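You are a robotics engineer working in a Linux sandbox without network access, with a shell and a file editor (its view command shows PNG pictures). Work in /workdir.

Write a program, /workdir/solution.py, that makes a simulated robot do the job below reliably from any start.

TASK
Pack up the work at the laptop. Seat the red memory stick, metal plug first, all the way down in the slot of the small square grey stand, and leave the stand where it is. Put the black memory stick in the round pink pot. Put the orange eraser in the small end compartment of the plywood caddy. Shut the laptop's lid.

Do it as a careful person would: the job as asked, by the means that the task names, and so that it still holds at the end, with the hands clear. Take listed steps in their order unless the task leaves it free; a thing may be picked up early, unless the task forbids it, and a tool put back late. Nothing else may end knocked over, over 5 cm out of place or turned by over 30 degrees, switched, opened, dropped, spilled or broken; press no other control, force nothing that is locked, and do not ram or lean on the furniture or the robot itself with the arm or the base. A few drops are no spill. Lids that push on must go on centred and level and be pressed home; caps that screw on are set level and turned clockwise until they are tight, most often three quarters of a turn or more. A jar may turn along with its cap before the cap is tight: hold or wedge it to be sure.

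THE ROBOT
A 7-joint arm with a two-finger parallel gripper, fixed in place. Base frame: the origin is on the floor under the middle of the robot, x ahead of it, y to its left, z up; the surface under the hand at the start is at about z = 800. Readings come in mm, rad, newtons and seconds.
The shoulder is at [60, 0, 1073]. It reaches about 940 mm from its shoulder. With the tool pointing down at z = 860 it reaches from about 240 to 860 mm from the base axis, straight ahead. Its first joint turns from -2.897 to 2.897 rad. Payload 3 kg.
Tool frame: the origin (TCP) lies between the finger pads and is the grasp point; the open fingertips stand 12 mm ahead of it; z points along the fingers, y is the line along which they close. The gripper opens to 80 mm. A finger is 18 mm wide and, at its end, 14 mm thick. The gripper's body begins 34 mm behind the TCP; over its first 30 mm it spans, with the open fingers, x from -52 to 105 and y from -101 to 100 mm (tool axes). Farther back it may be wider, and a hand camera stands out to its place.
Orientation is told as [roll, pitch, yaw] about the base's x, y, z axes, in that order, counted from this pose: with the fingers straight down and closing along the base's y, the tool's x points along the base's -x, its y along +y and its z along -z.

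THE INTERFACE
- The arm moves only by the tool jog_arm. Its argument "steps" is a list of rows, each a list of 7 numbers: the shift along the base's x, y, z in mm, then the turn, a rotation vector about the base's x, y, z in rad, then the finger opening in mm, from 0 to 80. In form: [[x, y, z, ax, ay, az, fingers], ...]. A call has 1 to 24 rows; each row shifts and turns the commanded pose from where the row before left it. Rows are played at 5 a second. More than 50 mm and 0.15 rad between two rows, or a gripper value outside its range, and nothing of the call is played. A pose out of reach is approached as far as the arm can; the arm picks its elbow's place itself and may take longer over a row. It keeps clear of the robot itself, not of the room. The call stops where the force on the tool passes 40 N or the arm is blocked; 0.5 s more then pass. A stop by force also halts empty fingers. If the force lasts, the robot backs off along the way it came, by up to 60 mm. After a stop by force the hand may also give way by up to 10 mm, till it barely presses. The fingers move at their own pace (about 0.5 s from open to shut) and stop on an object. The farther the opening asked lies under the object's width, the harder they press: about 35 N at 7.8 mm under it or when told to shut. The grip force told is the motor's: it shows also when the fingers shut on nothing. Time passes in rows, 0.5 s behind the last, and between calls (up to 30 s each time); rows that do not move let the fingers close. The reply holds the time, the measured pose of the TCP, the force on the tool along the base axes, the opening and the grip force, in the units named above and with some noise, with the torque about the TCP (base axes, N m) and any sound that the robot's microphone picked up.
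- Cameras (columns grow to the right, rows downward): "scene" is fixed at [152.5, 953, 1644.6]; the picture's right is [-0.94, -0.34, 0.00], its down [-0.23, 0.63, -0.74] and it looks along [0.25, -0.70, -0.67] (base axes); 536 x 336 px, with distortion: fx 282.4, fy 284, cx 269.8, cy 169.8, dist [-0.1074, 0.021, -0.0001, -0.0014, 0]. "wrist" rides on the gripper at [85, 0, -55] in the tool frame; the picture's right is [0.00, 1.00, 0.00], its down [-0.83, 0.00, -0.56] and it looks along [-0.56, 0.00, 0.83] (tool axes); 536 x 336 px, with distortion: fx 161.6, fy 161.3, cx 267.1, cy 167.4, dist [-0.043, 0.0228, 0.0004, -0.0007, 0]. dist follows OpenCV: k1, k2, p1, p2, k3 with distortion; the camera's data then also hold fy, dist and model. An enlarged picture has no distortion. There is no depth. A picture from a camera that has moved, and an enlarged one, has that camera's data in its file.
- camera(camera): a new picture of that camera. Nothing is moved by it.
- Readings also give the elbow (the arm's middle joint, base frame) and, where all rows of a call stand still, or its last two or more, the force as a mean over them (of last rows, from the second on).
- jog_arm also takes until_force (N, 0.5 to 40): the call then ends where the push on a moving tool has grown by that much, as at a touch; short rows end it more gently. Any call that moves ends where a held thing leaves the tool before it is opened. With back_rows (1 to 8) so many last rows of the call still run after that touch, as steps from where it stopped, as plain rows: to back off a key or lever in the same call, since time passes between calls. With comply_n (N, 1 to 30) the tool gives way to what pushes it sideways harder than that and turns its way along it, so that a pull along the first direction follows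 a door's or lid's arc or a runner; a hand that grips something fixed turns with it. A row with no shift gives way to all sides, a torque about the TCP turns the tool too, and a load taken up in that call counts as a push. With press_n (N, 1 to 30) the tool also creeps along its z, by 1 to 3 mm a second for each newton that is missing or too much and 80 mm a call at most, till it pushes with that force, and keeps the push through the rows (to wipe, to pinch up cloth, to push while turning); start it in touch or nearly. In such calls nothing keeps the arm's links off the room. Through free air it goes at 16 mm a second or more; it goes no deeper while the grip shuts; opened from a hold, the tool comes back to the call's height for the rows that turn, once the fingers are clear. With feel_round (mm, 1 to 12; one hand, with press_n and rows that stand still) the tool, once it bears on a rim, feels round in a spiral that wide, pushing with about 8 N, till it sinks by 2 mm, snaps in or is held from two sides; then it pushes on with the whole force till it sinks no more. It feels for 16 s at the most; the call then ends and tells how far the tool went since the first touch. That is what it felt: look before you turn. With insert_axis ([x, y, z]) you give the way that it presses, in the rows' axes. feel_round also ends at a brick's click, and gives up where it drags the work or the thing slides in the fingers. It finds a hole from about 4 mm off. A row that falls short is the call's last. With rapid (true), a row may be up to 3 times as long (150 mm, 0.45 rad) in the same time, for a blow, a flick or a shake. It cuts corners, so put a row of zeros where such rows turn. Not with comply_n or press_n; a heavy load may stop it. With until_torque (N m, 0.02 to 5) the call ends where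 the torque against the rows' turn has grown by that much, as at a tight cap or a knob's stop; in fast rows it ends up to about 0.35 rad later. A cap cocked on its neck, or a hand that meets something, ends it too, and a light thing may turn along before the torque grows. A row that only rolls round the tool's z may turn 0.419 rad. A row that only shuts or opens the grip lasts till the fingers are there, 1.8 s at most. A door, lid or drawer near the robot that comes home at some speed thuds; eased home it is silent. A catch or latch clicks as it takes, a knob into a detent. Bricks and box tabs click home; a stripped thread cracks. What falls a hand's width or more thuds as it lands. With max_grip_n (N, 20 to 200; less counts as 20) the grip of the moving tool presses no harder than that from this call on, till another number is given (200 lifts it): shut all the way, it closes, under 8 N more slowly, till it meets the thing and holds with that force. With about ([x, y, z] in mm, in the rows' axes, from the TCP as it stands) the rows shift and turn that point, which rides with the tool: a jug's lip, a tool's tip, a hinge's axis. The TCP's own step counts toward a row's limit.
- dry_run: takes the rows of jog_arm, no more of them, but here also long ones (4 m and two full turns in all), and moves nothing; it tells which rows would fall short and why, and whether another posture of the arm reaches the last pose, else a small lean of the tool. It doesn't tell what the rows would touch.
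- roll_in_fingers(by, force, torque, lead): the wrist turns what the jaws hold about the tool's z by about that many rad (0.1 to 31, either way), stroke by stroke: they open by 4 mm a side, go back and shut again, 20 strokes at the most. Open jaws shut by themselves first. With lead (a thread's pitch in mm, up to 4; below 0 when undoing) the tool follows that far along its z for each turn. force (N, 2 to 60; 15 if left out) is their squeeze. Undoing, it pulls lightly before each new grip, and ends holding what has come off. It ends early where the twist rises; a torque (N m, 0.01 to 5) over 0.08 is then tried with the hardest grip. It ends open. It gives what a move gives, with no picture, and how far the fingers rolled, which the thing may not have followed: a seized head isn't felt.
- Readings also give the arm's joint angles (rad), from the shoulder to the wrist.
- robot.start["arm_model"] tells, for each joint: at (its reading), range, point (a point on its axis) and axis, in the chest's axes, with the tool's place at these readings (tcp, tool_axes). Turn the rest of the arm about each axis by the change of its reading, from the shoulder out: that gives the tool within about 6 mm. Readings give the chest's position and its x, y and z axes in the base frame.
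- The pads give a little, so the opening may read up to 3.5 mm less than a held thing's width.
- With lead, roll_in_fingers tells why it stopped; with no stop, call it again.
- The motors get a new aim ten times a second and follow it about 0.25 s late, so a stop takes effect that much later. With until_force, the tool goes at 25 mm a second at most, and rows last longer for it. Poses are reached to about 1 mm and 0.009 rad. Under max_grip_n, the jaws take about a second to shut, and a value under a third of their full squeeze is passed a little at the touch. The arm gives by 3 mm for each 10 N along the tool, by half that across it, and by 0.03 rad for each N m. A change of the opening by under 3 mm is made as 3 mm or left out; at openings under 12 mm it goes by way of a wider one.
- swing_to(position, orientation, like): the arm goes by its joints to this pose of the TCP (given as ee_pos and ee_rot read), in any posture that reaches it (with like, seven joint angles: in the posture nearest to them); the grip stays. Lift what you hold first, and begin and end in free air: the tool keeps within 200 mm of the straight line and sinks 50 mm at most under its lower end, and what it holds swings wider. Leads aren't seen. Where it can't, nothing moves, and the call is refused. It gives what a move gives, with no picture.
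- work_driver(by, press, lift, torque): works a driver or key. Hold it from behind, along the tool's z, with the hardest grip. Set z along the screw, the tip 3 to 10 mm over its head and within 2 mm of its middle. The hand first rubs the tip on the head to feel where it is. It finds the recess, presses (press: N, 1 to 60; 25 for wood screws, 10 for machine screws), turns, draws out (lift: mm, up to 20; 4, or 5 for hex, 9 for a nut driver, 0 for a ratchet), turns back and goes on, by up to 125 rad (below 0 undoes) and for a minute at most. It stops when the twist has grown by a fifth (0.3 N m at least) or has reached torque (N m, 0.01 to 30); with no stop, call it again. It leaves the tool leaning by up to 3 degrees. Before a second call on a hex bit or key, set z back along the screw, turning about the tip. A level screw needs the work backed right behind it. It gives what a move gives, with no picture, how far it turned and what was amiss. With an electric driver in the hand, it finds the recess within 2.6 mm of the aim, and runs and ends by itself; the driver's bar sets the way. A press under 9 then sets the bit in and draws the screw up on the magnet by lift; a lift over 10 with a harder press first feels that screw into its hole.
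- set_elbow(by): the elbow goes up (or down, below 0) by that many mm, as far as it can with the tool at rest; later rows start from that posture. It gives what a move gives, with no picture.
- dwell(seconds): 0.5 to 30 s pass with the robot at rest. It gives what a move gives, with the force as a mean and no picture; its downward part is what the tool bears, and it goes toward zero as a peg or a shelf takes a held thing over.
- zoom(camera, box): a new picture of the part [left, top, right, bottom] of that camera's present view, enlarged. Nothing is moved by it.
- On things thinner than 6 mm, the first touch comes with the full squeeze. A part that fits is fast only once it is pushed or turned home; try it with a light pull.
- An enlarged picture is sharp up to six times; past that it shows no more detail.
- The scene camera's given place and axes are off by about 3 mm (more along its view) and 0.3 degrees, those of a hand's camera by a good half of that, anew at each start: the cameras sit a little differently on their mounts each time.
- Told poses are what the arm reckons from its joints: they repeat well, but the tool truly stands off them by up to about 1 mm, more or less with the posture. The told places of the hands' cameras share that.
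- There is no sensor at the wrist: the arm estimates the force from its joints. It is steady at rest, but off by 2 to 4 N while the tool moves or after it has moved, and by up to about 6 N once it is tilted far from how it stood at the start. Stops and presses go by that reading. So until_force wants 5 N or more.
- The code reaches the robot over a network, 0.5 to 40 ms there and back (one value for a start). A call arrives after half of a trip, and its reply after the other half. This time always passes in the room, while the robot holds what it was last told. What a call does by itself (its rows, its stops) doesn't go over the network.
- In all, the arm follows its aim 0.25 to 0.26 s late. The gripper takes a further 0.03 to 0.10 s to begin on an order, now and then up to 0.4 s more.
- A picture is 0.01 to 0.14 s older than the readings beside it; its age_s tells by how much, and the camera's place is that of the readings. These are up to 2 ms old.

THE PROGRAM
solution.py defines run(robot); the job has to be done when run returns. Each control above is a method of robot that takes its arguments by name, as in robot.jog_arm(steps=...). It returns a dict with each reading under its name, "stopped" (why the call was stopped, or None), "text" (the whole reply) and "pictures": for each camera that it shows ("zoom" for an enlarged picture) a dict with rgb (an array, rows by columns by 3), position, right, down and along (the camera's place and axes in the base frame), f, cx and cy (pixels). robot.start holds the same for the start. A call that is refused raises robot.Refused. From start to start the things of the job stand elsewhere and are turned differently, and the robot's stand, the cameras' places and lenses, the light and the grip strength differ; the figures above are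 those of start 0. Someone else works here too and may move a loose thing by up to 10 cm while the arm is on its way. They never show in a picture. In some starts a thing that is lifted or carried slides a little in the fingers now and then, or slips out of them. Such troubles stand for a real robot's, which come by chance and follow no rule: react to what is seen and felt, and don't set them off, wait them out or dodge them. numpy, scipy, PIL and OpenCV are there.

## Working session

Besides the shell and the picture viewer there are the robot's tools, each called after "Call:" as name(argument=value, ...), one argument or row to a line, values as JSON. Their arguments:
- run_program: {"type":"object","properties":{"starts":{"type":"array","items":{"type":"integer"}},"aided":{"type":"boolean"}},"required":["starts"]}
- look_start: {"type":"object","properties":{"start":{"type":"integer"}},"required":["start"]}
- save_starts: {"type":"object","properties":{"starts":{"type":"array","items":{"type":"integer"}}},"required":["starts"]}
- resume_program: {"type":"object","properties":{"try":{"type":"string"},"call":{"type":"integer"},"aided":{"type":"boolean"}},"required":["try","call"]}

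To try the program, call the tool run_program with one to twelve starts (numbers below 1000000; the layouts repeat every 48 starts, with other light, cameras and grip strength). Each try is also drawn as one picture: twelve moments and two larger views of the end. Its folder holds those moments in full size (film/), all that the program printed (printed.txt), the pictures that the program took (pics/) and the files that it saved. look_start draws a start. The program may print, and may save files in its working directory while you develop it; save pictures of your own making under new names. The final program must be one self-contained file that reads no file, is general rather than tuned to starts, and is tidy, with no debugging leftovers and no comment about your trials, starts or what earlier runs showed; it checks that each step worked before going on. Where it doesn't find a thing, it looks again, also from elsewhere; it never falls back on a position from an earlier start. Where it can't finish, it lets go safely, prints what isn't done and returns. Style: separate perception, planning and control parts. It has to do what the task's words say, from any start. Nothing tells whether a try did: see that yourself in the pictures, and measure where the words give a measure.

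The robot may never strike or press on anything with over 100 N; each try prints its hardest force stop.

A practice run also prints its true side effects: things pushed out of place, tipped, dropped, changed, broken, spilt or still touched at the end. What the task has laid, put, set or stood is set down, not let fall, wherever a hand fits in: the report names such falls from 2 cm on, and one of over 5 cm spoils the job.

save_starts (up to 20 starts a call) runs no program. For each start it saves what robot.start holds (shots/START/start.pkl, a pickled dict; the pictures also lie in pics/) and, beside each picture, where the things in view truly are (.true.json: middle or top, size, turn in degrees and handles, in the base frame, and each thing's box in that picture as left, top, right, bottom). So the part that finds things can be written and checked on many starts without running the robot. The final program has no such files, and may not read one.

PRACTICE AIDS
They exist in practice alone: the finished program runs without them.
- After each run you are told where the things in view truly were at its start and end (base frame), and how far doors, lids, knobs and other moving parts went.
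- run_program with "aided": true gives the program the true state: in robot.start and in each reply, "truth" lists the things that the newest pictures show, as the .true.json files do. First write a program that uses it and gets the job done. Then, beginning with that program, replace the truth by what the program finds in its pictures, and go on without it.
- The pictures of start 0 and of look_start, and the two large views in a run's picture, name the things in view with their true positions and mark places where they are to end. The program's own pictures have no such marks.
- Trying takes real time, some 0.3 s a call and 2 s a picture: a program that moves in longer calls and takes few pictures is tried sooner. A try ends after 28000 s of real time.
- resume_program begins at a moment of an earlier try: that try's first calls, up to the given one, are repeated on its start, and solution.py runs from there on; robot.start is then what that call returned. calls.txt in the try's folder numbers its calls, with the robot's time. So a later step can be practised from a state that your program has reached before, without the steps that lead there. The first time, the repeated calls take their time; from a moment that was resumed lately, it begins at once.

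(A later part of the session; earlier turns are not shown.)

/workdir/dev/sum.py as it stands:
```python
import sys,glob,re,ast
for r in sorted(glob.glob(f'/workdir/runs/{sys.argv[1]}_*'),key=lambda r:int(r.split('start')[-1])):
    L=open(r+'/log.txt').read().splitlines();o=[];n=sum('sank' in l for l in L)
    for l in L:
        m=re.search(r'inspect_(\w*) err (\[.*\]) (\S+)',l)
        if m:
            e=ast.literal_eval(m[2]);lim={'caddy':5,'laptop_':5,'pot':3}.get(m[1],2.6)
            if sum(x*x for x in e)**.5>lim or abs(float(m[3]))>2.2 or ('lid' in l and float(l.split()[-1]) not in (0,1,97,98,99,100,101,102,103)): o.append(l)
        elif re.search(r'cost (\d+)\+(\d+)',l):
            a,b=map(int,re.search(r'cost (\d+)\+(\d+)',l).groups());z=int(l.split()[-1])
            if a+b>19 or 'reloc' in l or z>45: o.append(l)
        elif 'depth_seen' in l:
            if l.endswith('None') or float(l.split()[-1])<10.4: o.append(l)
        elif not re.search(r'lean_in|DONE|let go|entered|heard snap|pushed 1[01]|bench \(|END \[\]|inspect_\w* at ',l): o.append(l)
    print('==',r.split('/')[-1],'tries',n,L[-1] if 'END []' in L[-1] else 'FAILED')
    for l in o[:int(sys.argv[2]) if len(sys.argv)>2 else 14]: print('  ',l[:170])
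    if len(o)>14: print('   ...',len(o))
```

Call:
run_program(
  starts=[15,25,20,22,23,3,7,9,11,12,13,26],
  aided=true,
)

```text
start 15: the program ran to its end; ended at 300 s after 196 calls; force stops 0; side effects: none; picture: runs/029_start15/film.png
truly, at the start (base frame, mm): red memory stick middle [140.0, 396.0, 804.0], turned 0.0 degrees; memory stick stand middle [160.0, 314.0, 808.0], turned 44.0 degrees; memory stick middle [20.0, 376.0, 804.0], turned 0.0 degrees; printed pot middle [122.0, 485.0, 822.0], turned -112.0 degrees; eraser middle [334.0, 495.0, 806.0], turned 25.0 degrees; plywood caddy middle [149.0, 884.0, 833.0], turned -175.0 degrees; laptop lid middle [536.0, 631.0, 919.0], turned to 100.0 degrees (shut 0.0, open 125.0); sponge middle [-80.0, 610.0, 816.0]; full white filament spool middle [-170.0, 870.0, 1273.0], turned 0.0 degrees
truly, at the end (base frame, mm): red memory stick middle [155.0, 314.0, 830.0], turned -137.0 degrees; memory stick stand middle [155.0, 314.0, 808.0], turned 43.0 degrees; memory stick middle [117.0, 485.0, 822.0], turned -107.0 degrees; printed pot middle [120.0, 485.0, 822.0], turned -112.0 degrees; eraser middle [36.0, 872.0, 823.0], turned 21.0 degrees; plywood caddy middle [149.0, 884.0, 833.0], turned -175.0 degrees; laptop lid middle [536.0, 504.0, 813.0], turned to -0.0 degrees (shut 0.0, open 125.0); laptop middle [536.0, 504.0, 805.0], turned 0.0 degrees
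truly, parts that move: laptop lid turns from 0 (shut) to 125 (open) degrees: 100 at the start, -0 to 100 on the way, -0 at the end; pliers handle turns from 0 (shut) to 28 (open) degrees: 0 at the start, 0 to 0 on the way, 0 at the end
done

start 25: the program ran to its end; ended at 283 s after 177 calls; force stops 0; side effects: eraser was let fall 3 cm into its place; picture: runs/029_start25/film.png
truly, at the start (base frame, mm): red memory stick middle [237.0, 323.0, 804.0], turned -45.0 degrees; memory stick stand middle [455.0, 281.0, 808.0], turned 25.0 degrees; memory stick middle [138.0, 393.0, 804.0], turned -45.0 degrees; printed pot middle [46.0, 408.0, 822.0], turned -136.0 degrees; eraser middle [339.0, 357.0, 806.0], turned 131.0 degrees; plywood caddy middle [643.0, 608.0, 833.0], turned 127.0 degrees; laptop lid middle [684.0, 209.0, 919.0], turned to 100.0 degrees (shut 0.0, open 125.0); laptop middle [594.0, 119.0, 805.0], turned -45.0 degrees
truly, at the end (base frame, mm): red memory stick middle [454.0, 280.0, 830.0], turned -155.0 degrees; memory stick stand middle [454.0, 280.0, 808.0], turned 25.0 degrees; memory stick middle [55.0, 397.0, 828.0], turned 39.0 degrees; printed pot middle [50.0, 404.0, 822.0], turned -135.0 degrees; eraser middle [564.0, 686.0, 810.0], turned 3.0 degrees; plywood caddy middle [643.0, 608.0, 833.0], turned 127.0 degrees; laptop lid middle [594.0, 119.0, 813.0], turned to -0.0 degrees (shut 0.0, open 125.0); laptop middle [594.0, 119.0, 805.0], turned -45.0 degrees
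truly, parts that move: laptop lid turns from 0 (shut) to 125 (open) degrees: 100 at the start, -0 to 100 on the way, -0 at the end; pliers handle turns from 0 (shut) to 28 (open) degrees: 0 at the start, 0 to 0 on the way, 0 at the end
done

start 20: the program ran to its end; ended at 236 s after 150 calls; force stops 1, the hardest at 40 N; side effects: none; picture: runs/029_start20/film.png
truly, at the start (base frame, mm): red memory stick middle [396.0, 160.0, 804.0], turned -90.0 degrees; memory stick stand middle [411.0, 75.0, 808.0], turned -158.0 degrees; memory stick middle [376.0, 280.0, 804.0], turned -90.0 degrees; printed pot middle [421.0, 525.0, 822.0], turned -37.0 degrees; eraser middle [565.0, 31.0, 806.0], turned -44.0 degrees; plywood caddy middle [858.0, 165.0, 833.0], turned 94.0 degrees; laptop lid middle [631.0, -236.0, 919.0], turned to 100.0 degrees (shut 0.0, open 125.0)
truly, at the end (base frame, mm): red memory stick middle [412.0, 76.0, 830.0], turned -158.0 degrees; memory stick stand middle [412.0, 76.0, 808.0], turned -158.0 degrees; printed pot middle [421.0, 524.0, 822.0], turned -37.0 degrees; eraser middle [833.0, 277.0, 810.0], turned -88.0 degrees; plywood caddy middle [858.0, 165.0, 833.0], turned 94.0 degrees; laptop lid middle [504.0, -236.0, 813.0], turned to -0.0 degrees (shut 0.0, open 125.0)
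truly, parts that move: laptop lid turns from 0 (shut) to 125 (open) degrees: 100 at the start, -0 to 100 on the way, -0 at the end; pliers handle turns from 0 (shut) to 28 (open) degrees: 0 at the start, 0 to 0 on the way, 0 at the end
done

start 22: the program ran to its end; ended at 268 s after 174 calls; force stops 2, the hardest at 52 N; side effects: none; picture: runs/029_start22/film.png
truly, at the start (base frame, mm): red memory stick middle [346.0, 210.0, 804.0], turned -90.0 degrees; memory stick stand middle [432.0, 38.0, 808.0], turned 67.0 degrees; memory stick middle [326.0, 330.0, 804.0], turned -90.0 degrees; printed pot middle [429.0, 474.0, 822.0], turned 61.0 degrees; eraser middle [823.0, 15.0, 806.0], turned -11.0 degrees; plywood caddy middle [874.0, 200.0, 833.0], turned -90.0 degrees; laptop lid middle [581.0, -187.0, 919.0], turned to 100.0 degrees (shut 0.0, open 125.0)
truly, at the end (base frame, mm): red memory stick middle [434.0, 39.0, 830.0], turned -113.0 degrees; memory stick stand middle [434.0, 38.0, 808.0], turned 67.0 degrees; printed pot middle [433.0, 471.0, 822.0], turned 60.0 degrees; eraser middle [856.0, 95.0, 834.0], turned -115.0 degrees; plywood caddy middle [874.0, 200.0, 833.0], turned -90.0 degrees; laptop lid middle [454.0, -187.0, 813.0], turned to -0.0 degrees (shut 0.0, open 125.0); laptop middle [454.0, -187.0, 805.0], turned -90.0 degrees
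truly, parts that move: laptop lid turns from 0 (shut) to 125 (open) degrees: 100 at the start, -0 to 100 on the way, -0 at the end; pliers handle turns from 0 (shut) to 28 (open) degrees: 0 at the start, 0 to 0 on the way, 0 at the end
done

start 23: the program ran to its end; ended at 348 s after 203 calls; force stops 0; side effects: none; picture: runs/029_start23/film.png
truly, at the start (base frame, mm): red memory stick middle [273.0, 216.0, 804.0], turned -45.0 degrees; memory stick stand middle [366.0, 40.0, 808.0], turned -10.0 degrees; memory stick middle [174.0, 287.0, 804.0], turned -45.0 degrees; printed pot middle [212.0, 239.0, 822.0], turned 22.0 degrees; eraser middle [591.0, 268.0, 806.0], turned 70.0 degrees; plywood caddy middle [622.0, 550.0, 833.0], turned 134.0 degrees; laptop lid middle [720.0, 103.0, 919.0], turned to 100.0 degrees (shut 0.0, open 125.0)
truly, at the end (base frame, mm): red memory stick middle [368.0, 42.0, 830.0], turned -10.0 degrees; memory stick stand middle [367.0, 42.0, 808.0], turned -10.0 degrees; memory stick middle [210.0, 228.0, 828.0], turned -2.0 degrees; printed pot middle [211.0, 236.0, 822.0], turned 21.0 degrees; eraser middle [535.0, 624.0, 810.0], turned 134.0 degrees; plywood caddy middle [622.0, 550.0, 833.0], turned 134.0 degrees; laptop lid middle [630.0, 13.0, 813.0], turned to -0.0 degrees (shut 0.0, open 125.0); laptop middle [630.0, 13.0, 805.0], turned -45.0 degrees
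truly, parts that move: laptop lid turns from 0 (shut) to 125 (open) degrees: 100 at the start, -0 to 100 on the way, -0 at the end; pliers handle turns from 0 (shut) to 28 (open) degrees: 0 at the start, 0 to 0 on the way, 0 at the end
done

start 3: the program ran to its end; ended at 341 s after 224 calls; force stops 0; side effects: none; picture: runs/029_start3/film.png
truly, at the start (base frame, mm): red memory stick middle [273.0, 216.0, 804.0], turned -45.0 degrees; memory stick stand middle [350.0, 23.0, 808.0], turned 117.0 degrees; memory stick middle [174.0, 287.0, 804.0], turned -45.0 degrees; printed pot middle [84.0, 339.0, 822.0], turned 49.0 degrees; eraser middle [607.0, 444.0, 806.0], turned -52.0 degrees; plywood caddy middle [653.0, 583.0, 833.0], turned -45.0 degrees; laptop lid middle [720.0, 103.0, 919.0], turned to 100.0 degrees (shut 0.0, open 125.0); clean print sheet middle [419.0, 427.0, 801.0], turned -45.0 degrees; sponge middle [268.0, 523.0, 816.0]; pliers handle middle [626.0, 529.0, 876.0], turned to 0.0 degrees (shut 0.0, open 28.0); small pliers middle [642.0, 514.0, 860.0], turned -45.0 degrees; glue stick middle [396.0, 679.0, 848.0], turned -45.0 degrees
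truly, at the end (base frame, mm): red memory stick middle [352.0, 23.0, 830.0], turned -63.0 degrees; memory stick stand middle [351.0, 23.0, 808.0], turned 117.0 degrees; memory stick middle [91.0, 330.0, 829.0], turned 18.0 degrees; printed pot middle [84.0, 338.0, 822.0], turned 49.0 degrees; eraser middle [721.0, 490.0, 824.0], turned 118.0 degrees; plywood caddy middle [653.0, 583.0, 833.0], turned -45.0 degrees; laptop lid middle [630.0, 13.0, 813.0], turned to -0.0 degrees (shut 0.0, open 125.0)
truly, parts that move: laptop lid turns from 0 (shut) to 125 (open) degrees: 100 at the start, -0 to 100 on the way, -0 at the end; pliers handle turns from 0 (shut) to 28 (open) degrees: 0 at the start, 0 to 0 on the way, 0 at the end; spray cleaner trigger turns from 0 (shut) to 20 (open) degrees: -0 at the start, -0 to -0 on the way, -0 at the end
done

start 7: the program ran to its end; ended at 424 s after 279 calls; force stops 0; side effects: none; picture: runs/029_start7/film.png
truly, at the start (base frame, mm): red memory stick middle [238.0, 322.0, 804.0], turned -45.0 degrees; memory stick stand middle [259.0, 202.0, 808.0], turned 163.0 degrees; memory stick middle [139.0, 393.0, 804.0], turned -45.0 degrees; printed pot middle [35.0, 629.0, 822.0], turned 161.0 degrees; eraser middle [613.0, 462.0, 806.0], turned -75.0 degrees; plywood caddy middle [618.0, 688.0, 833.0], turned -45.0 degrees; laptop lid middle [684.0, 209.0, 919.0], turned to 100.0 degrees (shut 0.0, open 125.0); laptop middle [595.0, 119.0, 805.0], turned -45.0 degrees
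truly, at the end (base frame, mm): red memory stick middle [257.0, 207.0, 830.0], turned 163.0 degrees; memory stick stand middle [257.0, 207.0, 808.0], turned 164.0 degrees; printed pot middle [34.0, 629.0, 822.0], turned 161.0 degrees; eraser middle [688.0, 597.0, 823.0], turned -73.0 degrees; plywood caddy middle [618.0, 688.0, 833.0], turned -45.0 degrees; laptop lid middle [594.0, 119.0, 813.0], turned to -0.0 degrees (shut 0.0, open 125.0); laptop middle [594.0, 119.0, 805.0], turned -45.0 degrees
truly, parts that move: laptop lid turns from 0 (shut) to 125 (open) degrees: 100 at the start, -0 to 100 on the way, -0 at the end; pliers handle turns from 0 (shut) to 28 (open) degrees: 0 at the start, 0 to 0 on the way, 0 at the end; spray cleaner trigger turns from 0 (shut) to 20 (open) degrees: -0 at the start, -0 to -0 on the way, -0 at the end
done

start 9: the program ran to its end; ended at 297 s after 187 calls; force stops 0; side effects: none; picture: runs/029_start9/film.png
truly, at the start (base frame, mm): red memory stick middle [344.0, 146.0, 804.0], turned -45.0 degrees; memory stick stand middle [452.0, 161.0, 808.0], turned -66.0 degrees; memory stick middle [245.0, 216.0, 804.0], turned -45.0 degrees; printed pot middle [49.0, 408.0, 822.0], turned 95.0 degrees; eraser middle [504.0, 70.0, 806.0], turned 148.0 degrees; plywood caddy middle [724.0, 512.0, 833.0], turned -45.0 degrees; laptop lid middle [790.0, 32.0, 919.0], turned to 100.0 degrees (shut 0.0, open 125.0); clean print sheet middle [490.0, 356.0, 801.0], turned -45.0 degrees
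truly, at the end (base frame, mm): red memory stick middle [453.0, 161.0, 830.0], turned -65.0 degrees; memory stick stand middle [453.0, 161.0, 808.0], turned -65.0 degrees; printed pot middle [50.0, 405.0, 822.0], turned 96.0 degrees; eraser middle [802.0, 429.0, 824.0], turned -69.0 degrees; plywood caddy middle [724.0, 512.0, 833.0], turned -45.0 degrees; laptop lid middle [701.0, -58.0, 813.0], turned to -0.0 degrees (shut 0.0, open 125.0); laptop middle [701.0, -58.0, 805.0], turned -45.0 degrees
truly, parts that move: laptop lid turns from 0 (shut) to 125 (open) degrees: 100 at the start, -0 to 100 on the way, -0 at the end; pliers handle turns from 0 (shut) to 28 (open) degrees: 0 at the start, 0 to 0 on the way, 0 at the end; spray cleaner trigger turns from 0 (shut) to 20 (open) degrees: -0 at the start, -0 to -0 on the way, -0 at the end
done

start 11: the program ran to its end; ended at 320 s after 184 calls; force stops 0; side effects: none; picture: runs/029_start11/film.png
truly, at the start (base frame, mm): red memory stick middle [346.0, 10.0, 804.0], turned -90.0 degrees; memory stick stand middle [293.0, -173.0, 808.0], turned -77.0 degrees; memory stick middle [326.0, 130.0, 804.0], turned -90.0 degrees; printed pot middle [329.0, 424.0, 822.0], turned -108.0 degrees; eraser middle [518.0, -167.0, 806.0], turned 131.0 degrees; plywood caddy middle [789.0, -199.0, 833.0], turned -2.0 degrees; laptop lid middle [581.0, -386.0, 919.0], turned to 100.0 degrees (shut 0.0, open 125.0)
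truly, at the end (base frame, mm): red memory stick middle [294.0, -173.0, 830.0], turned -77.0 degrees; memory stick stand middle [294.0, -173.0, 808.0], turned -77.0 degrees; printed pot middle [330.0, 423.0, 822.0], turned -108.0 degrees; eraser middle [918.0, -180.0, 837.0], turned -147.0 degrees; plywood caddy middle [789.0, -199.0, 833.0], turned -2.0 degrees; laptop lid middle [454.0, -386.0, 813.0], turned to -0.0 degrees (shut 0.0, open 125.0); laptop middle [454.0, -386.0, 805.0], turned -90.0 degrees
truly, parts that move: laptop lid turns from 0 (shut) to 125 (open) degrees: 100 at the start, -0 to 100 on the way, -0 at the end; pliers handle turns from 0 (shut) to 28 (open) degrees: 0 at the start, 0 to 0 on the way, 0 at the end; spray cleaner trigger turns from 0 (shut) to 20 (open) degrees: -0 at the start, -0 to -0 on the way, -0 at the end
done

start 12: the program ran to its end; ended at 226 s after 153 calls; force stops 0; side effects: none; picture: runs/029_start12/film.png
truly, at the start (base frame, mm): red memory stick middle [238.0, 393.0, 804.0], turned -45.0 degrees; memory stick stand middle [315.0, 186.0, 808.0], turned 59.0 degrees; memory stick middle [139.0, 464.0, 804.0], turned -45.0 degrees; printed pot middle [255.0, 508.0, 822.0], turned 44.0 degrees; eraser middle [524.0, 501.0, 806.0], turned 88.0 degrees; plywood caddy middle [601.0, 690.0, 833.0], turned 146.0 degrees; laptop lid middle [684.0, 279.0, 919.0], turned to 100.0 degrees (shut 0.0, open 125.0); laptop middle [595.0, 189.0, 805.0], turned -45.0 degrees
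truly, at the end (base frame, mm): red memory stick middle [317.0, 187.0, 830.0], turned -121.0 degrees; memory stick stand middle [317.0, 187.0, 808.0], turned 59.0 degrees; memory stick middle [246.0, 502.0, 829.0], turned -73.0 degrees; printed pot middle [254.0, 507.0, 822.0], turned 44.0 degrees; eraser middle [510.0, 758.0, 810.0], turned 5.0 degrees; plywood caddy middle [601.0, 690.0, 833.0], turned 146.0 degrees; laptop lid middle [594.0, 189.0, 813.0], turned to -0.0 degrees (shut 0.0, open 125.0); laptop middle [594.0, 189.0, 805.0], turned -45.0 degrees
truly, parts that move: laptop lid turns from 0 (shut) to 125 (open) degrees: 100 at the start, -0 to 100 on the way, -0 at the end; pliers handle turns from 0 (shut) to 28 (open) degrees: 0 at the start, 0 to 0 on the way, 0 at the end
done

start 13: the program ran to its end; ended at 251 s after 164 calls; force stops 0; side effects: none; picture: runs/029_start13/film.png
truly, at the start (base frame, mm): red memory stick middle [346.0, 210.0, 804.0], turned -90.0 degrees; memory stick stand middle [397.0, 117.0, 808.0], turned -149.0 degrees; memory stick middle [326.0, 330.0, 804.0], turned -90.0 degrees; printed pot middle [289.0, 392.0, 822.0], turned -177.0 degrees; eraser middle [777.0, -6.0, 806.0], turned -73.0 degrees; plywood caddy middle [874.0, 200.0, 833.0], turned -90.0 degrees; laptop lid middle [581.0, -187.0, 919.0], turned to 100.0 degrees (shut 0.0, open 125.0); laptop middle [454.0, -187.0, 805.0], turned -90.0 degrees
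truly, at the end (base frame, mm): red memory stick middle [399.0, 117.0, 830.0], turned -149.0 degrees; memory stick stand middle [399.0, 117.0, 808.0], turned -149.0 degrees; memory stick middle [283.0, 391.0, 822.0], turned -78.0 degrees; printed pot middle [286.0, 391.0, 822.0], turned -177.0 degrees; eraser middle [851.0, 86.0, 823.0], turned 61.0 degrees; plywood caddy middle [874.0, 200.0, 833.0], turned -90.0 degrees; laptop lid middle [454.0, -187.0, 813.0], turned to -0.0 degrees (shut 0.0, open 125.0); laptop middle [454.0, -187.0, 805.0], turned -90.0 degrees
truly, parts that move: laptop lid turns from 0 (shut) to 125 (open) degrees: 100 at the start, -0 to 100 on the way, -0 at the end; pliers handle turns from 0 (shut) to 28 (open) degrees: 0 at the start, 0 to 0 on the way, 0 at the end
done

start 26: the program ran to its end; ended at 267 s after 172 calls; force stops 0; side effects: eraser was let fall 2 cm into its place; picture: runs/029_start26/film.png
truly, at the start (base frame, mm): red memory stick middle [396.0, 260.0, 804.0], turned -90.0 degrees; memory stick stand middle [490.0, 81.0, 808.0], turned -172.0 degrees; memory stick middle [376.0, 380.0, 804.0], turned -90.0 degrees; printed pot middle [326.0, 649.0, 822.0], turned 11.0 degrees; eraser middle [716.0, 96.0, 806.0], turned 18.0 degrees; plywood caddy middle [891.0, 249.0, 833.0], turned -99.0 degrees; laptop lid middle [631.0, -136.0, 919.0], turned to 100.0 degrees (shut 0.0, open 125.0)
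truly, at the end (base frame, mm): red memory stick middle [491.0, 81.0, 830.0], turned 7.0 degrees; memory stick stand middle [491.0, 81.0, 808.0], turned -173.0 degrees; memory stick middle [320.0, 657.0, 829.0], turned -131.0 degrees; printed pot middle [325.0, 649.0, 822.0], turned 11.0 degrees; eraser middle [853.0, 140.0, 810.0], turned 81.0 degrees; plywood caddy middle [891.0, 249.0, 833.0], turned -99.0 degrees; laptop lid middle [504.0, -136.0, 813.0], turned to -0.0 degrees (shut 0.0, open 125.0); laptop middle [504.0, -136.0, 805.0], turned -90.0 degrees
truly, parts that move: laptop lid turns from 0 (shut) to 125 (open) degrees: 100 at the start, -0 to 100 on the way, -0 at the end; pliers handle turns from 0 (shut) to 28 (open) degrees: 0 at the start, 0 to 0 on the way, 0 at the end
done
```

```bash
cd /workdir && python3 dev/sum.py 029 25
```

```text
== 029_start3 tries 1 [341|224] END [] cpu 36.82
   [44|37] v015_inspect_stand NONE
   [64|51] plan_red_upright NOWAY the hand has no room
   [64|51] plan_relocation cost 2+1 gaps 45 45 mid z 4
   [161|117] plan_black_into_pot NOWAY the hand has no room
   [161|117] plan_relocation cost 2+1 gaps 16 16 mid z 4
   [220|158] plan_eraser_into_caddy NOWAY the hand has no room
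   [220|158] plan_relocation cost 4+2 gaps 18 43 mid z 6
   [312|213] v047_inspect_laptop_ err [2.1, -0.4, 0.0] 0.1 lid 94.0
== 029_start7 tries 1 [424|279] END [] cpu 38.6
   [133|93] seat_red_stick NOWAY the red stick slipped out of the fingers 
   [139|97] v026_inspect_red NONE
   [140|100] v028_inspect_red NONE
   [142|102] v029_inspect_red NONE
   [146|106] heard thud
   [165|124] v038_inspect_red err [3.1, -2.1, 0.0] -82.0
   [165|124] plan_red_upright NOWAY the hand has no room
   [165|124] plan_relocation cost 2+3 gaps 15 12 mid z 8
   [198|143] v040_inspect_red err [2.8, 0.8, 0.0] -90.2
   [321|223] plan_eraser_into_caddy NOWAY the hand has no room
   [321|223] plan_relocation cost 0+2 gaps 33 39 mid z 6
== 029_start9 tries 1 [297|186] END [] cpu 37.96
   [143|101] REFUSED swing_to [2.12, -0.14, -0.96, 2.83, 2.33, -0.27, -1.99] [1.88, -0.13, -0.77, 2.69, 1.95, 0.14, -1.37] [279.23, 357.68, 910.16] the robot refused to move
   [153|103] put_black_stick NOWAY the arm didn't get through 
   [223|144] MOVED eraser [504.0, 70.0, 806.0] [454.0, 52.0, 806.0]
   [223|145] v037_confirms_eraser DOUBT
   [223|145] put_eraser NOWAY the eraser has been moved 
   [236|154] v039_inspect_eraser NONE
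== 029_start11 tries 1 [320|183] END [] cpu 66.36
   [53|41] plan_red_upright NOWAY the hand has no room
   [53|41] plan_relocation cost 2+1 gaps 35 35 mid z 4
   [161|112] REFUSED swing_to [2.28, -0.21, -1.42, 2.83, 2.04, -0.41, -1.25] [2.04, 0.02, -1.14, 2.49, 1.26, 0.15, -1.15] [428.33, 377.02, 965.74] the robot refused to move 
   [197|130] plan_eraser_into_caddy cost 1+23 gaps 16 4 mid z 54
   [197|130] plan_relocation cost 0+1 gaps 28 34 mid z 6
   [242|152] plan_eraser_into_caddy cost 0+23 gaps 16 4 mid z 55
== 029_start12 tries 1 [226|153] END [] cpu 25.75
== 029_start13 tries 1 [250|164] END [] cpu 30.16
   [30|26] v013_inspect_caddy err [-4.4, -2.4, 0.0] 0.7
   [123|92] plan_black_into_pot NOWAY the hand has no room
   [123|92] plan_relocation cost 2+1 gaps 14 41 mid z 4
   [188|133] v036_inspect_eraser err [0.5, -2.7, 0.0] 0.1
== 029_start15 tries 4 [300|196] END [] cpu 36.22
   [167|125] plan_black_into_pot cost 2+9 gaps 31 55 mid z 47
   [238|167] v038_confirms_caddy DOUBT
== 029_start20 tries 1 [236|150] END [] cpu 27.18
   [233|147] STOP jog_arm stopped in row 16: the force on the tool passed its limit at 40 N (the readings are from after the stop); the  [0.4, -0.8, 1.6] [-0.52, 0.18, -0.04
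== 029_start22 tries 1 [268|174] END [] cpu 28.22
   [121|86] STOP jog_arm stopped in row 10: the force on the tool passed its limit at 40 N (the readings are from after the stop); the  [-2.0, 0.3, 2.1] [0.15, -0.02, -0.05,
   [166|118] plan_eraser_into_caddy NOWAY the hand has no room
   [166|118] plan_relocation cost 4+3 gaps 16 11 mid z 6
   [265|171] STOP jog_arm stopped in row 14: the force on the tool passed its limit at 52 N (the readings are from after the stop); the  [0.7, -0.3, -1.1] [-0.83, 0.04, 0.29
== 029_start23 tries 1 [348|203] END [] cpu 75.61
   [51|42] plan_red_upright NOWAY the hand has no room
   [51|42] plan_relocation cost 2+1 gaps 11 16 mid z 4
   [141|104] plan_black_into_pot NOWAY the hand has no room
   [141|104] plan_relocation cost 4+1 gaps 26 20 mid z 4
   [224|155] put_eraser NOWAY there is no clear way for the arm 
== 029_start25 tries 1 [283|177] END [] cpu 35.51
   [138|99] plan_black_into_pot NOWAY the hand has no room
   [138|99] plan_relocation cost 1+1 gaps 9 46 mid z 4
== 029_start26 tries 1 [267|172] END [] cpu 29.43
   [186|129] v034_confirms_eraser DOUBT
   [186|129] put_eraser NOWAY the eraser has been moved 
   [205|140] v037_confirms_eraser DOUBT
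```

```bash
cd /workdir && grep -n -B3 -A6 "STOP" runs/029_start22/log.txt | cut -c1-420; grep -n -B3 -A6 "STOP" runs/029_start20/log.txt | cut -c1-420; cat src/30_things.py
```

```text
16-[106|77] v025_lean_in_ [-0.59, -8.88] -0.15 z 857.4 lag [0.19, 0.44]
17-[116|84] lean_in [1, -1, 0] sank 2.0
18-[116|84] entered 2.0 lag [-0.28, 0.23]
19:[121|86] STOP jog_arm stopped in row 10: the force on the tool passed its limit at 40 N (the readings are from after the stop); the  [-2.0, 0.3, 2.1] [0.15, -0.02, -0.05, 2.8, -0.0, 0.36, -2.65] [0.15, 0.0, -0.05, 2.8, 0.0, 0.34, -2.65] 0
20-[121|86] heard snap
21-[121|86] pushed 10.8 None
22-[121|86] let go red stick [1.61, 0.08, 1.6]
23-[126|90] v026_depth_seen_ 11.0
24-[126|90] seat_red_stick DONE
25-[128|92] v027_inspect_pot err [-0.4, 0.7, 0.0] 0.0
--
38-[228|155] let go eraser [0.68, -0.23, 0.57]
39-[237|160] put_eraser DONE
40-[241|163] v040_inspect_laptop_ err [0.7, -0.3, 0.0] 0.0 lid 99.0
41:[265|171] STOP jog_arm stopped in row 14: the force on the tool passed its limit at 52 N (the readings are from after the stop); the  [0.7, -0.3, -1.1] [-0.83, 0.04, 0.29, 2.81, -0.04, 0.3, -0.49] [-0.82, 0.07, 0.28, 2.8, -0.08, 0.27, -0.46] 0
42-[268|174] v041_inspect_laptop_ err [0.4, -0.0, 0.0] -0.2 lid 0.0
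43-[268|174] shut_lid DONE
44-[268|174] END [] cpu 28.22
32-[191|127] let go eraser [-0.32, -0.26, 0.41]
33-[203|135] put_eraser DONE
34-[209|139] v037_inspect_laptop_ err [3.0, -1.1, 0.0] 0.2 lid 99.0
35:[233|147] STOP jog_arm stopped in row 16: the force on the tool passed its limit at 40 N (the readings are from after the stop); the  [0.4, -0.8, 1.6] [-0.52, 0.18, -0.04, 2.58, 0.01, 0.38, -0.57] [-0.52, 0.2, -0.04, 2.58, 0.01, 0.35, -0.57] 0
36-[236|150] v038_inspect_laptop_ err [2.5, 0.1, 0.0] 0.3 lid 0.0
37-[236|150] shut_lid DONE
38-[236|150] END [] cpu 27.18


# ======================================================================================
# Models: the things
# ======================================================================================

@dataclass(frozen=True)
class Shape:
    """A small thing to be carried. Its frame lies in the middle of its coloured part, x lengthwise."""
    name: str
    colour: str
    half: tuple          # half sizes of the coloured part
    rounding: float      # radius of that part's edges
    tip: tuple           # half width and half height of the end that sticks out of it
    ends: tuple          # x of the two ends of the whole thing
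    holdable: tuple      # range of x over which the jaws may take it

    @property
    def middle(self):
        return np.array([sum(self.ends) / 2, 0.0, 0.0])

    def outline(self):
        """Points along the long edges, as spheres."""
        x, y, z = grid(np.linspace(*self.ends, 7), [-1, 1], [-1, 1])
        half = np.where((np.abs(x) > self.half[0] + 1)[:, None], self.tip, self.half[1:])
        return np.c_[x, y * half[:, 0], z * half[:, 1], np.zeros_like(x)]

    def box(self, pose):
        _, y, z = self.half
        return Box.spanning(pose, (self.ends[0], -y, -z), (self.ends[1], y, z))


# A stick's x points to its plug, the eraser's to its bare end.
RED_STICK = Shape("red stick", "red", (15.5, 8.0, 4.0), 1.8, (6.0, 2.25), (-22.5, 27.5), (-15.5, 15.5))
BLACK_STICK = replace(RED_STICK, name="black stick", colour="black")
ERASER = Shape("eraser", "orange", (19.0, 11.0, 6.0), 0.5, (10.7, 5.7), (-20.5, 41.5), (-20.5, 41.5))
SHAPES = {shape.name: shape for shape in (RED_STICK, BLACK_STICK, ERASER)}
PLUG_LENGTH, HOLE_FROM_TIP, HOLE_APART = 12.0, 4.8, 6.0
FLAT, ON_EDGE, PLUG_DOWN = np.eye(3), turn_x(np.pi / 2), turn_y(np.pi / 2)

# The stand's frame lies in the mouth of its slot, x along the slot.
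STAND_HALF, STAND_HEIGHT, SLOT_HALF = (25.0, 20.0), 16.0, (6.35, 2.55)
# The pot's and the caddy's frames lie on the table; the caddy's x points to its small end compartment.
POT_HEIGHT, POT_RADIUS, POT_MOUTH, POT_FLOOR = 45.0, 27.0, 20.0, 3.0
POT_PROFILE = ((20.0, 0.0), (26.0, 22.0), (23.0, 45.0))      # radius and height
CADDY_HALF, CADDY_HEIGHT, CADDY_WALL, CADDY_FLOOR = (150.0, 68.5), 66.0, 3.0, 4.0
CADDY_DIVIDERS = (6.0, 60.0, 81.0)
COMPARTMENT = ((82.5, -65.5), (147.0, 65.5))
# The laptop's frame lies in the middle of its hinge, x towards its back.
LAPTOP_HALF_WIDTH, LAPTOP_DEPTH, HINGE_HEIGHT, LID_BACK = 155.0, 218.0, 12.0, 4.0
SCREEN = (211.0, 150.0, 2.0)      # length, half width and height of the glass in the lid's frame
# The bench's frame lies on its back edge, x into the wall.
# What hangs on the wall is given room by the height at which it is seen (from, to, room up to, depth):
# hooks, then brackets, then shelves.
WALL_BANDS = ((110, 290, 290, 66), (290, 345, 345, 100), (345, 395, 395, 180), (395, 450, 900, 255))


def is_upright(pose):
    return abs(pose.R[2, 0]) > 0.9


def lid_frame(laptop, angle):
    """x runs from the hinge to the lid's free edge, z out of the screen."""
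    return laptop @ Pose(np.zeros(np.shape(angle) + (3,)), turn_y(np.pi + angle))


def seated_stick(stand, turned=0.0):
    turned = np.asarray(turned, float)
    place = np.broadcast_to([0, 0, RED_STICK.ends[1] - PLUG_LENGTH], turned.shape + (3,))
    return stand @ Pose(place, turn_z(turned + np.pi / 2) @ PLUG_DOWN)


def stand_box(stand):
    return Box.spanning(stand, (-STAND_HALF[0], -STAND_HALF[1], -STAND_HEIGHT), (*STAND_HALF, 0))


def laptop_base_box(laptop):
    return Box.spanning(laptop, (-LAPTOP_DEPTH, -LAPTOP_HALF_WIDTH, -HINGE_HEIGHT), (4, LAPTOP_HALF_WIDTH, -2))


def caddy_boxes(caddy):
    """The walls of the end compartment, the rest as a block, and the pliers and the coil that stand in it."""
    (x0, _), (x1, y1) = COMPARTMENT
    length, width = CADDY_HALF
    spans = [((-length, -width, 0), (x0, width, CADDY_HEIGHT)),
             ((x1, -width, 0), (length, width, CADDY_HEIGHT)),
             ((x0, y1, 0), (x1, width, CADDY_HEIGHT)), ((x0, -width, 0), (x1, -y1, CADDY_HEIGHT)),
             ((7, -width, 0), (61, -47, 120))]
    spans += [((60, -half, 0), (79, half, top)) for half, top in ((20, 128), (35, 124), (48, 116), (62, 104))]
    return [Box.spanning(caddy, *span) for span in spans]


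def pot_boxes(pot):
    """The pot's wall as eight staves."""
    return [Box.spanning(pot @ Pose.flat(0, 0, 0, a), (POT_MOUTH, -11, 0), (POT_RADIUS, 11, POT_HEIGHT))
            for a in np.arange(8) * np.pi / 4]


@dataclass
class FloorPlan:
    """Maps of the bench top that tell for each cell how far it lies from something."""
    origin: np.ndarray
    cell: float
    to_covered: np.ndarray      # from anything but bare wood
    layers: list                # (from clutter of a kind, the height of that kind's top), the lowest kind first

    def read(self, layer, points):
        index = np.rint((points[..., :2] - self.origin) / self.cell).astype(int)
        index = np.clip(index, 0, np.array(layer.shape) - 1)
        return layer[index[..., 0], index[..., 1]]


@dataclass
class Scene:
    """Where things are thought to be, by name; a thing in the hand or not yet found has no entry."""
    poses: dict = field(default_factory=dict)
    leads: dict = field(default_factory=dict)      # for each loose thing the points at which to look for it first
    lid_angle: float = rad(100)
    plan: FloorPlan = None
    wall_fittings: list = field(default_factory=list)
    barred: list = field(default_factory=list)      # postures to which the arm would not or could not swing

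    def put(self, name, pose):
        self.poses[name], self.leads[name] = pose, [pose.p]

    def obstacles(self, without=()):
        known = {name: pose for name, pose in self.poses.items() if name not in without}
        boxes = [shape.box(known[name]) for name, shape in SHAPES.items() if name in known]
        if "stand" in known:
            boxes.append(stand_box(known["stand"]))
        if "pot" in known:
            boxes += pot_boxes(known["pot"])
        if "caddy" in known:
            boxes += caddy_boxes(known["caddy"])
        if "laptop" in known:
            boxes.append(laptop_base_box(known["laptop"]))
            if "lid" not in without:
                boxes.append(Box.spanning(lid_frame(known["laptop"], self.lid_angle),
                                          (0, -LAPTOP_HALF_WIDTH, -LID_BACK), (LAPTOP_DEPTH, LAPTOP_HALF_WIDTH, 3)))
        if "bench" in known:
            boxes.append(Box.spanning(known["bench"], (0, -3000, -500), (500, 3000, 1500)))
        return boxes + self.wall_fittings

    def support_heights(self, point):
        """Heights of the surfaces on which a thing near this point may rest."""
        tops = [TABLE]
        for name, outline in (("stand", stand_box), ("laptop", laptop_base_box)):
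            if name in self.poses:
                box = outline(self.poses[name])
                if box.distance(np.r_[point[:2], box.pose.p[2]]) < 8:
                    tops.append(box.pose.p[2] + box.half[2])
        return tops
```

View /workdir/runs/029_start22/film.png

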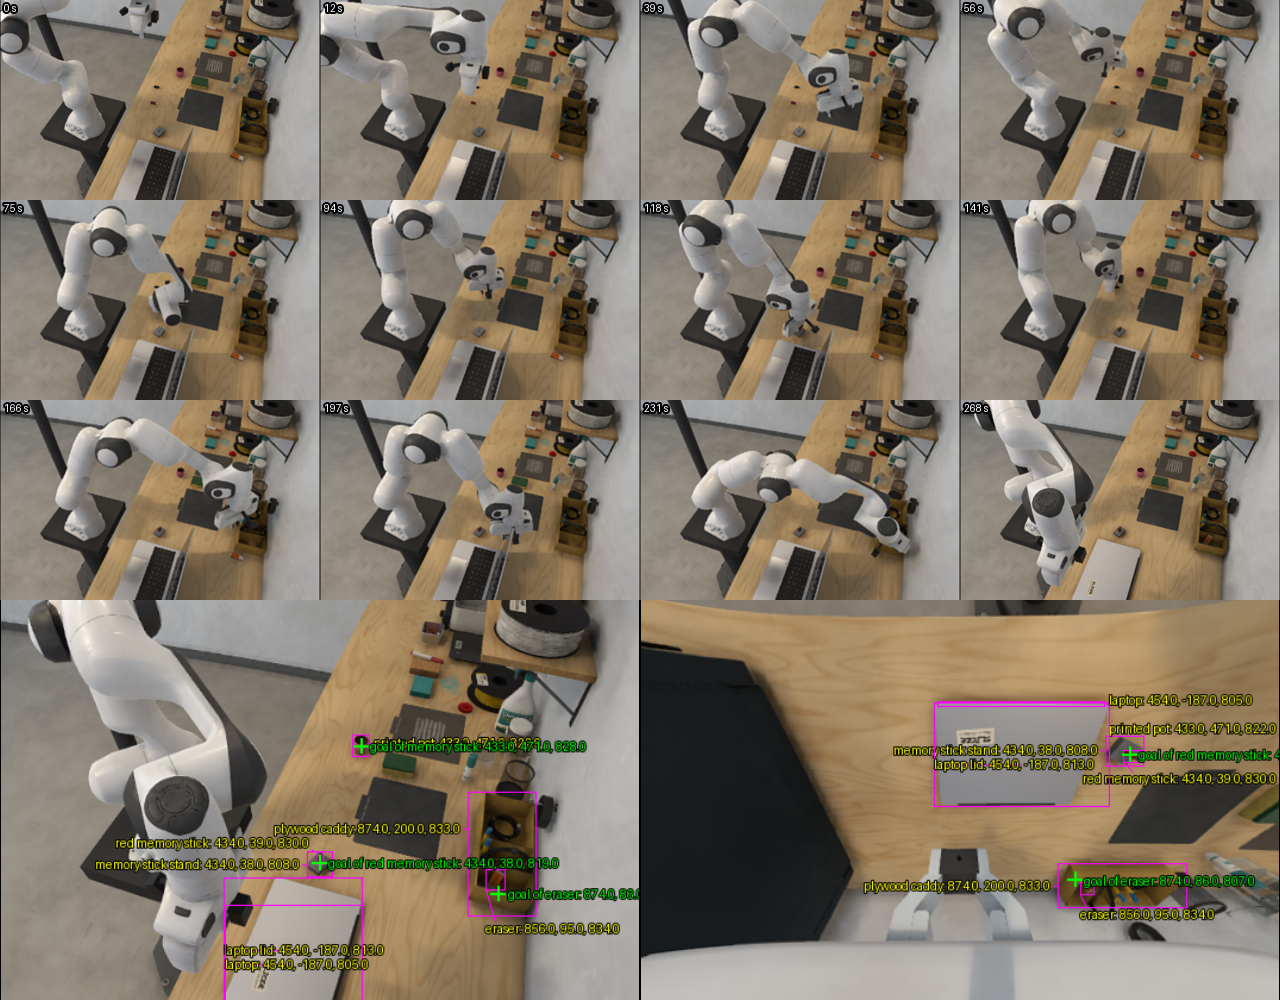

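```bash
cd /workdir && grep -h "STOP" runs/02[0-9]_*/log.txt | cut -c1-130; sed -n 165,176p runs/029_start22/calls.txt | cut -c1-400; sed -n 82,88p runs/029_start22/calls.txt | cut -c1-400; cat dev/dbg.py
```

```text
[229|153] STOP jog_arm stopped in row 13: the force on the tool passed its limit at 56 N (the readings are from after the stop); t
[80|59] STOP swing_to the held thing left the tool; the commanded pose is now the measured one [-0.8, 2.6, 0.6]
[230|158] STOP jog_arm stopped in row 4: the held thing left the tool; the commanded pose is now the measured one [0.3, -1.3, 2.0]
[256|172] STOP jog_arm stopped in row 3: the held thing left the tool; the commanded pose is now the measured one [-0.8, -3.0, 0.1
[262|159] STOP jog_arm stopped in row 13: the force on the tool passed its limit at 40 N (the readings are from after the stop); t
[123|84] STOP jog_arm stopped in row 11: the force on the tool passed its limit at 40 N (the readings are from after the stop); th
[142|98] STOP swing_to the held thing left the tool; the commanded pose is now the measured one [-1.5, -1.0, -0.9]
[156|109] STOP jog_arm stopped in row 3: the held thing left the tool; the commanded pose is now the measured one [-0.4, 0.8, -1.0
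[109|73] STOP jog_arm stopped in row 7: the held thing left the tool; the commanded pose is now the measured one [1.0, -0.8, -0.6]
[234|156] STOP jog_arm stopped in row 3: the held thing left the tool; the commanded pose is now the measured one [0.5, -0.9, 1.1]
[261|173] STOP swing_to the held thing left the tool; the commanded pose is now the measured one [0.2, -1.8, 0.8]
[286|188] STOP swing_to the held thing left the tool; the commanded pose is now the measured one [1.4, -0.1, 1.6]
[70|53] STOP swing_to the held thing left the tool; the commanded pose is now the measured one [1.9, 1.5, 0.2]
[85|63] STOP swing_to the held thing left the tool; the commanded pose is now the measured one [-1.2, -0.6, 0.3]
[128|93] STOP swing_to the held thing left the tool; the commanded pose is now the measured one [-0.7, -1.1, -0.7]
[267|186] STOP jog_arm stopped in row 3: the held thing left the tool; the commanded pose is now the measured one [-1.3, -1.1, -1.
[93|66] STOP swing_to the held thing left the tool; the commanded pose is now the measured one [0.3, 1.0, -0.7]
[295|181] STOP swing_to the force on the tool passed its limit at 70 N (the readings are from after the stop); the commanded pose 
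[94|67] STOP swing_to the held thing left the tool; the commanded pose is now the measured one [-0.6, 1.0, 0.5]
[112|79] STOP swing_to the held thing left the tool; the commanded pose is now the measured one [-0.9, -1.0, -1.4]
[131|91] STOP swing_to the held thing left the tool; the commanded pose is now the measured one [-0.4, 1.6, 1.3]
[233|147] STOP jog_arm stopped in row 16: the force on the tool passed its limit at 40 N (the readings are from after the stop); t
[121|86] STOP jog_arm stopped in row 10: the force on the tool passed its limit at 40 N (the readings are from after the stop); th
[265|171] STOP jog_arm stopped in row 14: the force on the tool passed its limit at 52 N (the readings are from after the stop); t
165 245.1 s swing_to
166 246.5 s swing_to
167 249.0 s jog_arm
168 254.4 s jog_arm
169 259.7 s jog_arm
170 261.4 s jog_arm
171 264.8 s jog_arm
172 266.1 s jog_arm
173 268.0 s swing_to
174 268.0 s camera
82 111.3 s jog_arm
83 114.1 s jog_arm
84 115.5 s jog_arm
85 118.1 s jog_arm
86 120.6 s jog_arm
87 121.7 s jog_arm
88 123.2 s jog_arm

# ---- development only: logging round the real program ----
import pickle,time,traceback,sys
LOG=open('log.txt','w');D=type('D',(),dict(T={},clock=0,n=0,calls=0,job=None,pic=None))
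def say(*a): LOG.write(f'[{D.clock:.0f}|{D.calls}] '+' '.join(str(np.round(x,2).tolist()) if isinstance(x,(np.ndarray,float)) else str(x) for x in a)+'\n');LOG.flush()
TN={'red stick':'red memory stick','black stick':'memory stick','stand':'memory stick stand','pot':'printed pot','caddy':'plywood caddy'}
def note(r):
    D.clock=r.get('clock',D.clock);t=r.get('truth')
    for x in (t['things'] if isinstance(t,dict) else t or []):
        o=D.T.get(x['name'])
        if o and norm(np.array(o['centre'])-x['centre'])>6 and x['name'] not in D.busy and 'lid' not in x['name'] and 'lead' not in x['name'] and 'pliers' not in x['name']: say('MOVED',x['name'],o['centre'],x['centre'])
        D.T[x['name']]=x
D.busy=set()
def patch(cls,name):
    def deco(f):
        old=getattr(cls,name) if cls else globals()[name]
        def new(*a,**k): return f(old,*a,**k)
        setattr(cls,name,new) if cls else globals().__setitem__(name,new)
    return deco
@patch(Arm,'_call')
def _(old,self,control,**kw):
    q0=self.joints
    try: r=old(self,control,**kw)
    except NoWay as e: say('REFUSED',control,self.joints,np.array(kw.get('like',0)),np.array(kw.get('position',0)),e);raise
    D.calls+=1
    if D.job and D.job.hand.load: D.busy.add(TN.get(D.job.hand.load.shape.name,'eraser'))
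    note(r)
    if r.get('stopped') and 'as much as was asked' not in r['stopped']: say('STOP',control,r['stopped'][:110],r.get('ft_force'),q0,self.joints,np.array(kw.get('like',0)))
    for l in r.get('text','').splitlines():
        if 'leant' in l: say('LEANT',l,self.joints)
    if r.get('heard'): say('heard',r['heard'])
    if control in('camera','zoom'):
        f=sys._getframe(2);names=[]
        while f and len(names)<9: names.append(f);f=f.f_back
        fr=[f for f in names if f.f_code.co_name not in('picture','photo','close_up','look_at','new','_','<listcomp>')][0]
        tag=fr.f_code.co_name.strip('_')+'_'+str(fr.f_locals.get('name',fr.f_locals.get('container',''))).split(' ')[0];D.n+=1;l=D.job and D.job.hand.load
        D.pic=f'v{D.n:03d}_{tag}'
        d=dict(pic=list(r['pictures'].values())[0],width=self.width if kw['camera']=='wrist' else None,load=l and (l.shape.name,l.in_tool.p,l.in_tool.R,l.width),
               poses=D.job and {n:(p.p,p.R) for n,p in D.job.scene.poses.items()})
        d['offset']=getattr(self,'camera_offset',np.zeros(3))*(kw['camera']=='wrist')
        if D.T: d['truth']=dict(D.T)
        pickle.dump(d,open(D.pic+'.pkl','wb'))
    return r
def err(name,pose):
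    if not D.T or pose is None: return '' if pose is None else f'at {pose.p.round().tolist()} {np.degrees(pose.yaw):.0f}'
    t=truth_scene(list(D.T.values())).poses.get(name)
    if t is None: return 'no truth'
    k=1 if name in SHAPES else 0
    a=np.degrees(wrap(heading(pose.R[:,k])-heading(t.R[:,k]),np.pi if name=='stand' or is_upright(t) and k else 2*np.pi))
    return f'err {(pose.p-t.p).round(1).tolist()} {0 if name=="pot" else a:.1f}'
@patch(None,'find_loose')
def _(old,view,name,*a):
    p=old(view,name,*a);say(D.pic,'NONE' if p is None else err(name,p));return p
@patch(None,'is_still_at')
def _(old,view,name,*a):
    p=old(view,name,*a);p or say(D.pic,'DOUBT');return p
@patch(None,'find_bench')
def _(old,v):
    p=old(v);say('bench',p and (round(np.degrees(p.yaw),1),round(norm(p.p[:2]))));return p
@patch(None,'find_lid_angle')
def _(old,v,l):
    a=old(v,l);say(D.pic,err('laptop',l),'lid',np.degrees(a));return a
@patch(None,'sight_plug')
def _(old,v,*a):
    r=old(v,*a);arm=D.job.arm
    say(D.pic,r and r[0].local(r[1].p)[:2]*np.sign(r[0].local(v.camera.p)[1]),r and np.degrees(wrap(r[1].yaw-r[0].yaw,np.pi)),'z',arm.tool.p[2],'lag',r and (r[0].R.T@(arm.tool.p-arm.aim.p))[:2]*np.sign(r[0].local(v.camera.p)[1]));return r
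@patch(Seater,'_push_in')
def _(old,self,top):
    st=self.scene.poses['stand'];arm=self.arm
    say('entered',top-arm.tool.p[2],'lag',(st.R.T@(arm.tool.p-arm.aim.p))[:2]*np.sign(st.R[:,1]@arm.tool.R[:,0]));r=old(self,top);say('pushed',top-self.arm.tool.p[2],r);return r
@patch(None,'plug_depth')
def _(old,*a):
    r=old(*a);say(D.pic,r);return r
@patch(Seater,'_lean_in')
def _(old,self,corner,*k):
    z=self.arm.tool.p[2];old(self,corner,*k);say('lean_in',corner,'sank',z-self.arm.tool.p[2])
for n in ('plan_red_upright','plan_red_into_stand','plan_black_into_pot','plan_eraser_into_caddy','plan_relocation'):
    @patch(None,n)
    def _(old,*a,n=n):
        try: t=old(*a)
        except NoWay as e: say(n,'NOWAY',e);raise
        th=t.place.tool@t.load.in_tool
        say(n,'cost %.0f+%.0f gaps %.0f %.0f mid z %.0f'%(t.pick.cost,t.place.cost,t.pick.clearance,t.place.clearance,th.place(t.load.shape.middle)[2]-800));return t
@patch(Hand,'move_in')
def _(old,self,reach,*a,**k):
    r=old(self,reach,*a,**k);r or say('touch at',self.arm.tool.p-reach.tool.p);return r
@patch(Hand,'let_go')
def _(old,self,reach,*a):
    say('let go',self.load.shape.name,self.arm.tool.p-reach.tool.p);return old(self,reach,*a)
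@patch(Scout,'inspect')
def _(old,self,name,*a,**k):
    try: return old(self,name,*a,**k)
    finally: D.busy.discard(TN.get(name,name))
for n in ('seat_red_stick','put_black_stick','put_eraser','shut_lid'):
    @patch(Job,n)
    def _(old,self,n=n):
        try: r=old(self)
        except Exception as e: say(n,'NOWAY',e,'' if isinstance(e,Setback) else traceback.format_exc());raise
        r and say(n,'DONE');return r
def run(robot):
    note(robot.start);D.job=Job(robot);t=time.process_time()
    try: undone=MAIN(D.job)
    except Exception: say(traceback.format_exc());raise
    say('END',undone,'cpu',time.process_time()-t);print(undone or 'done')
MAIN=Job.run
```

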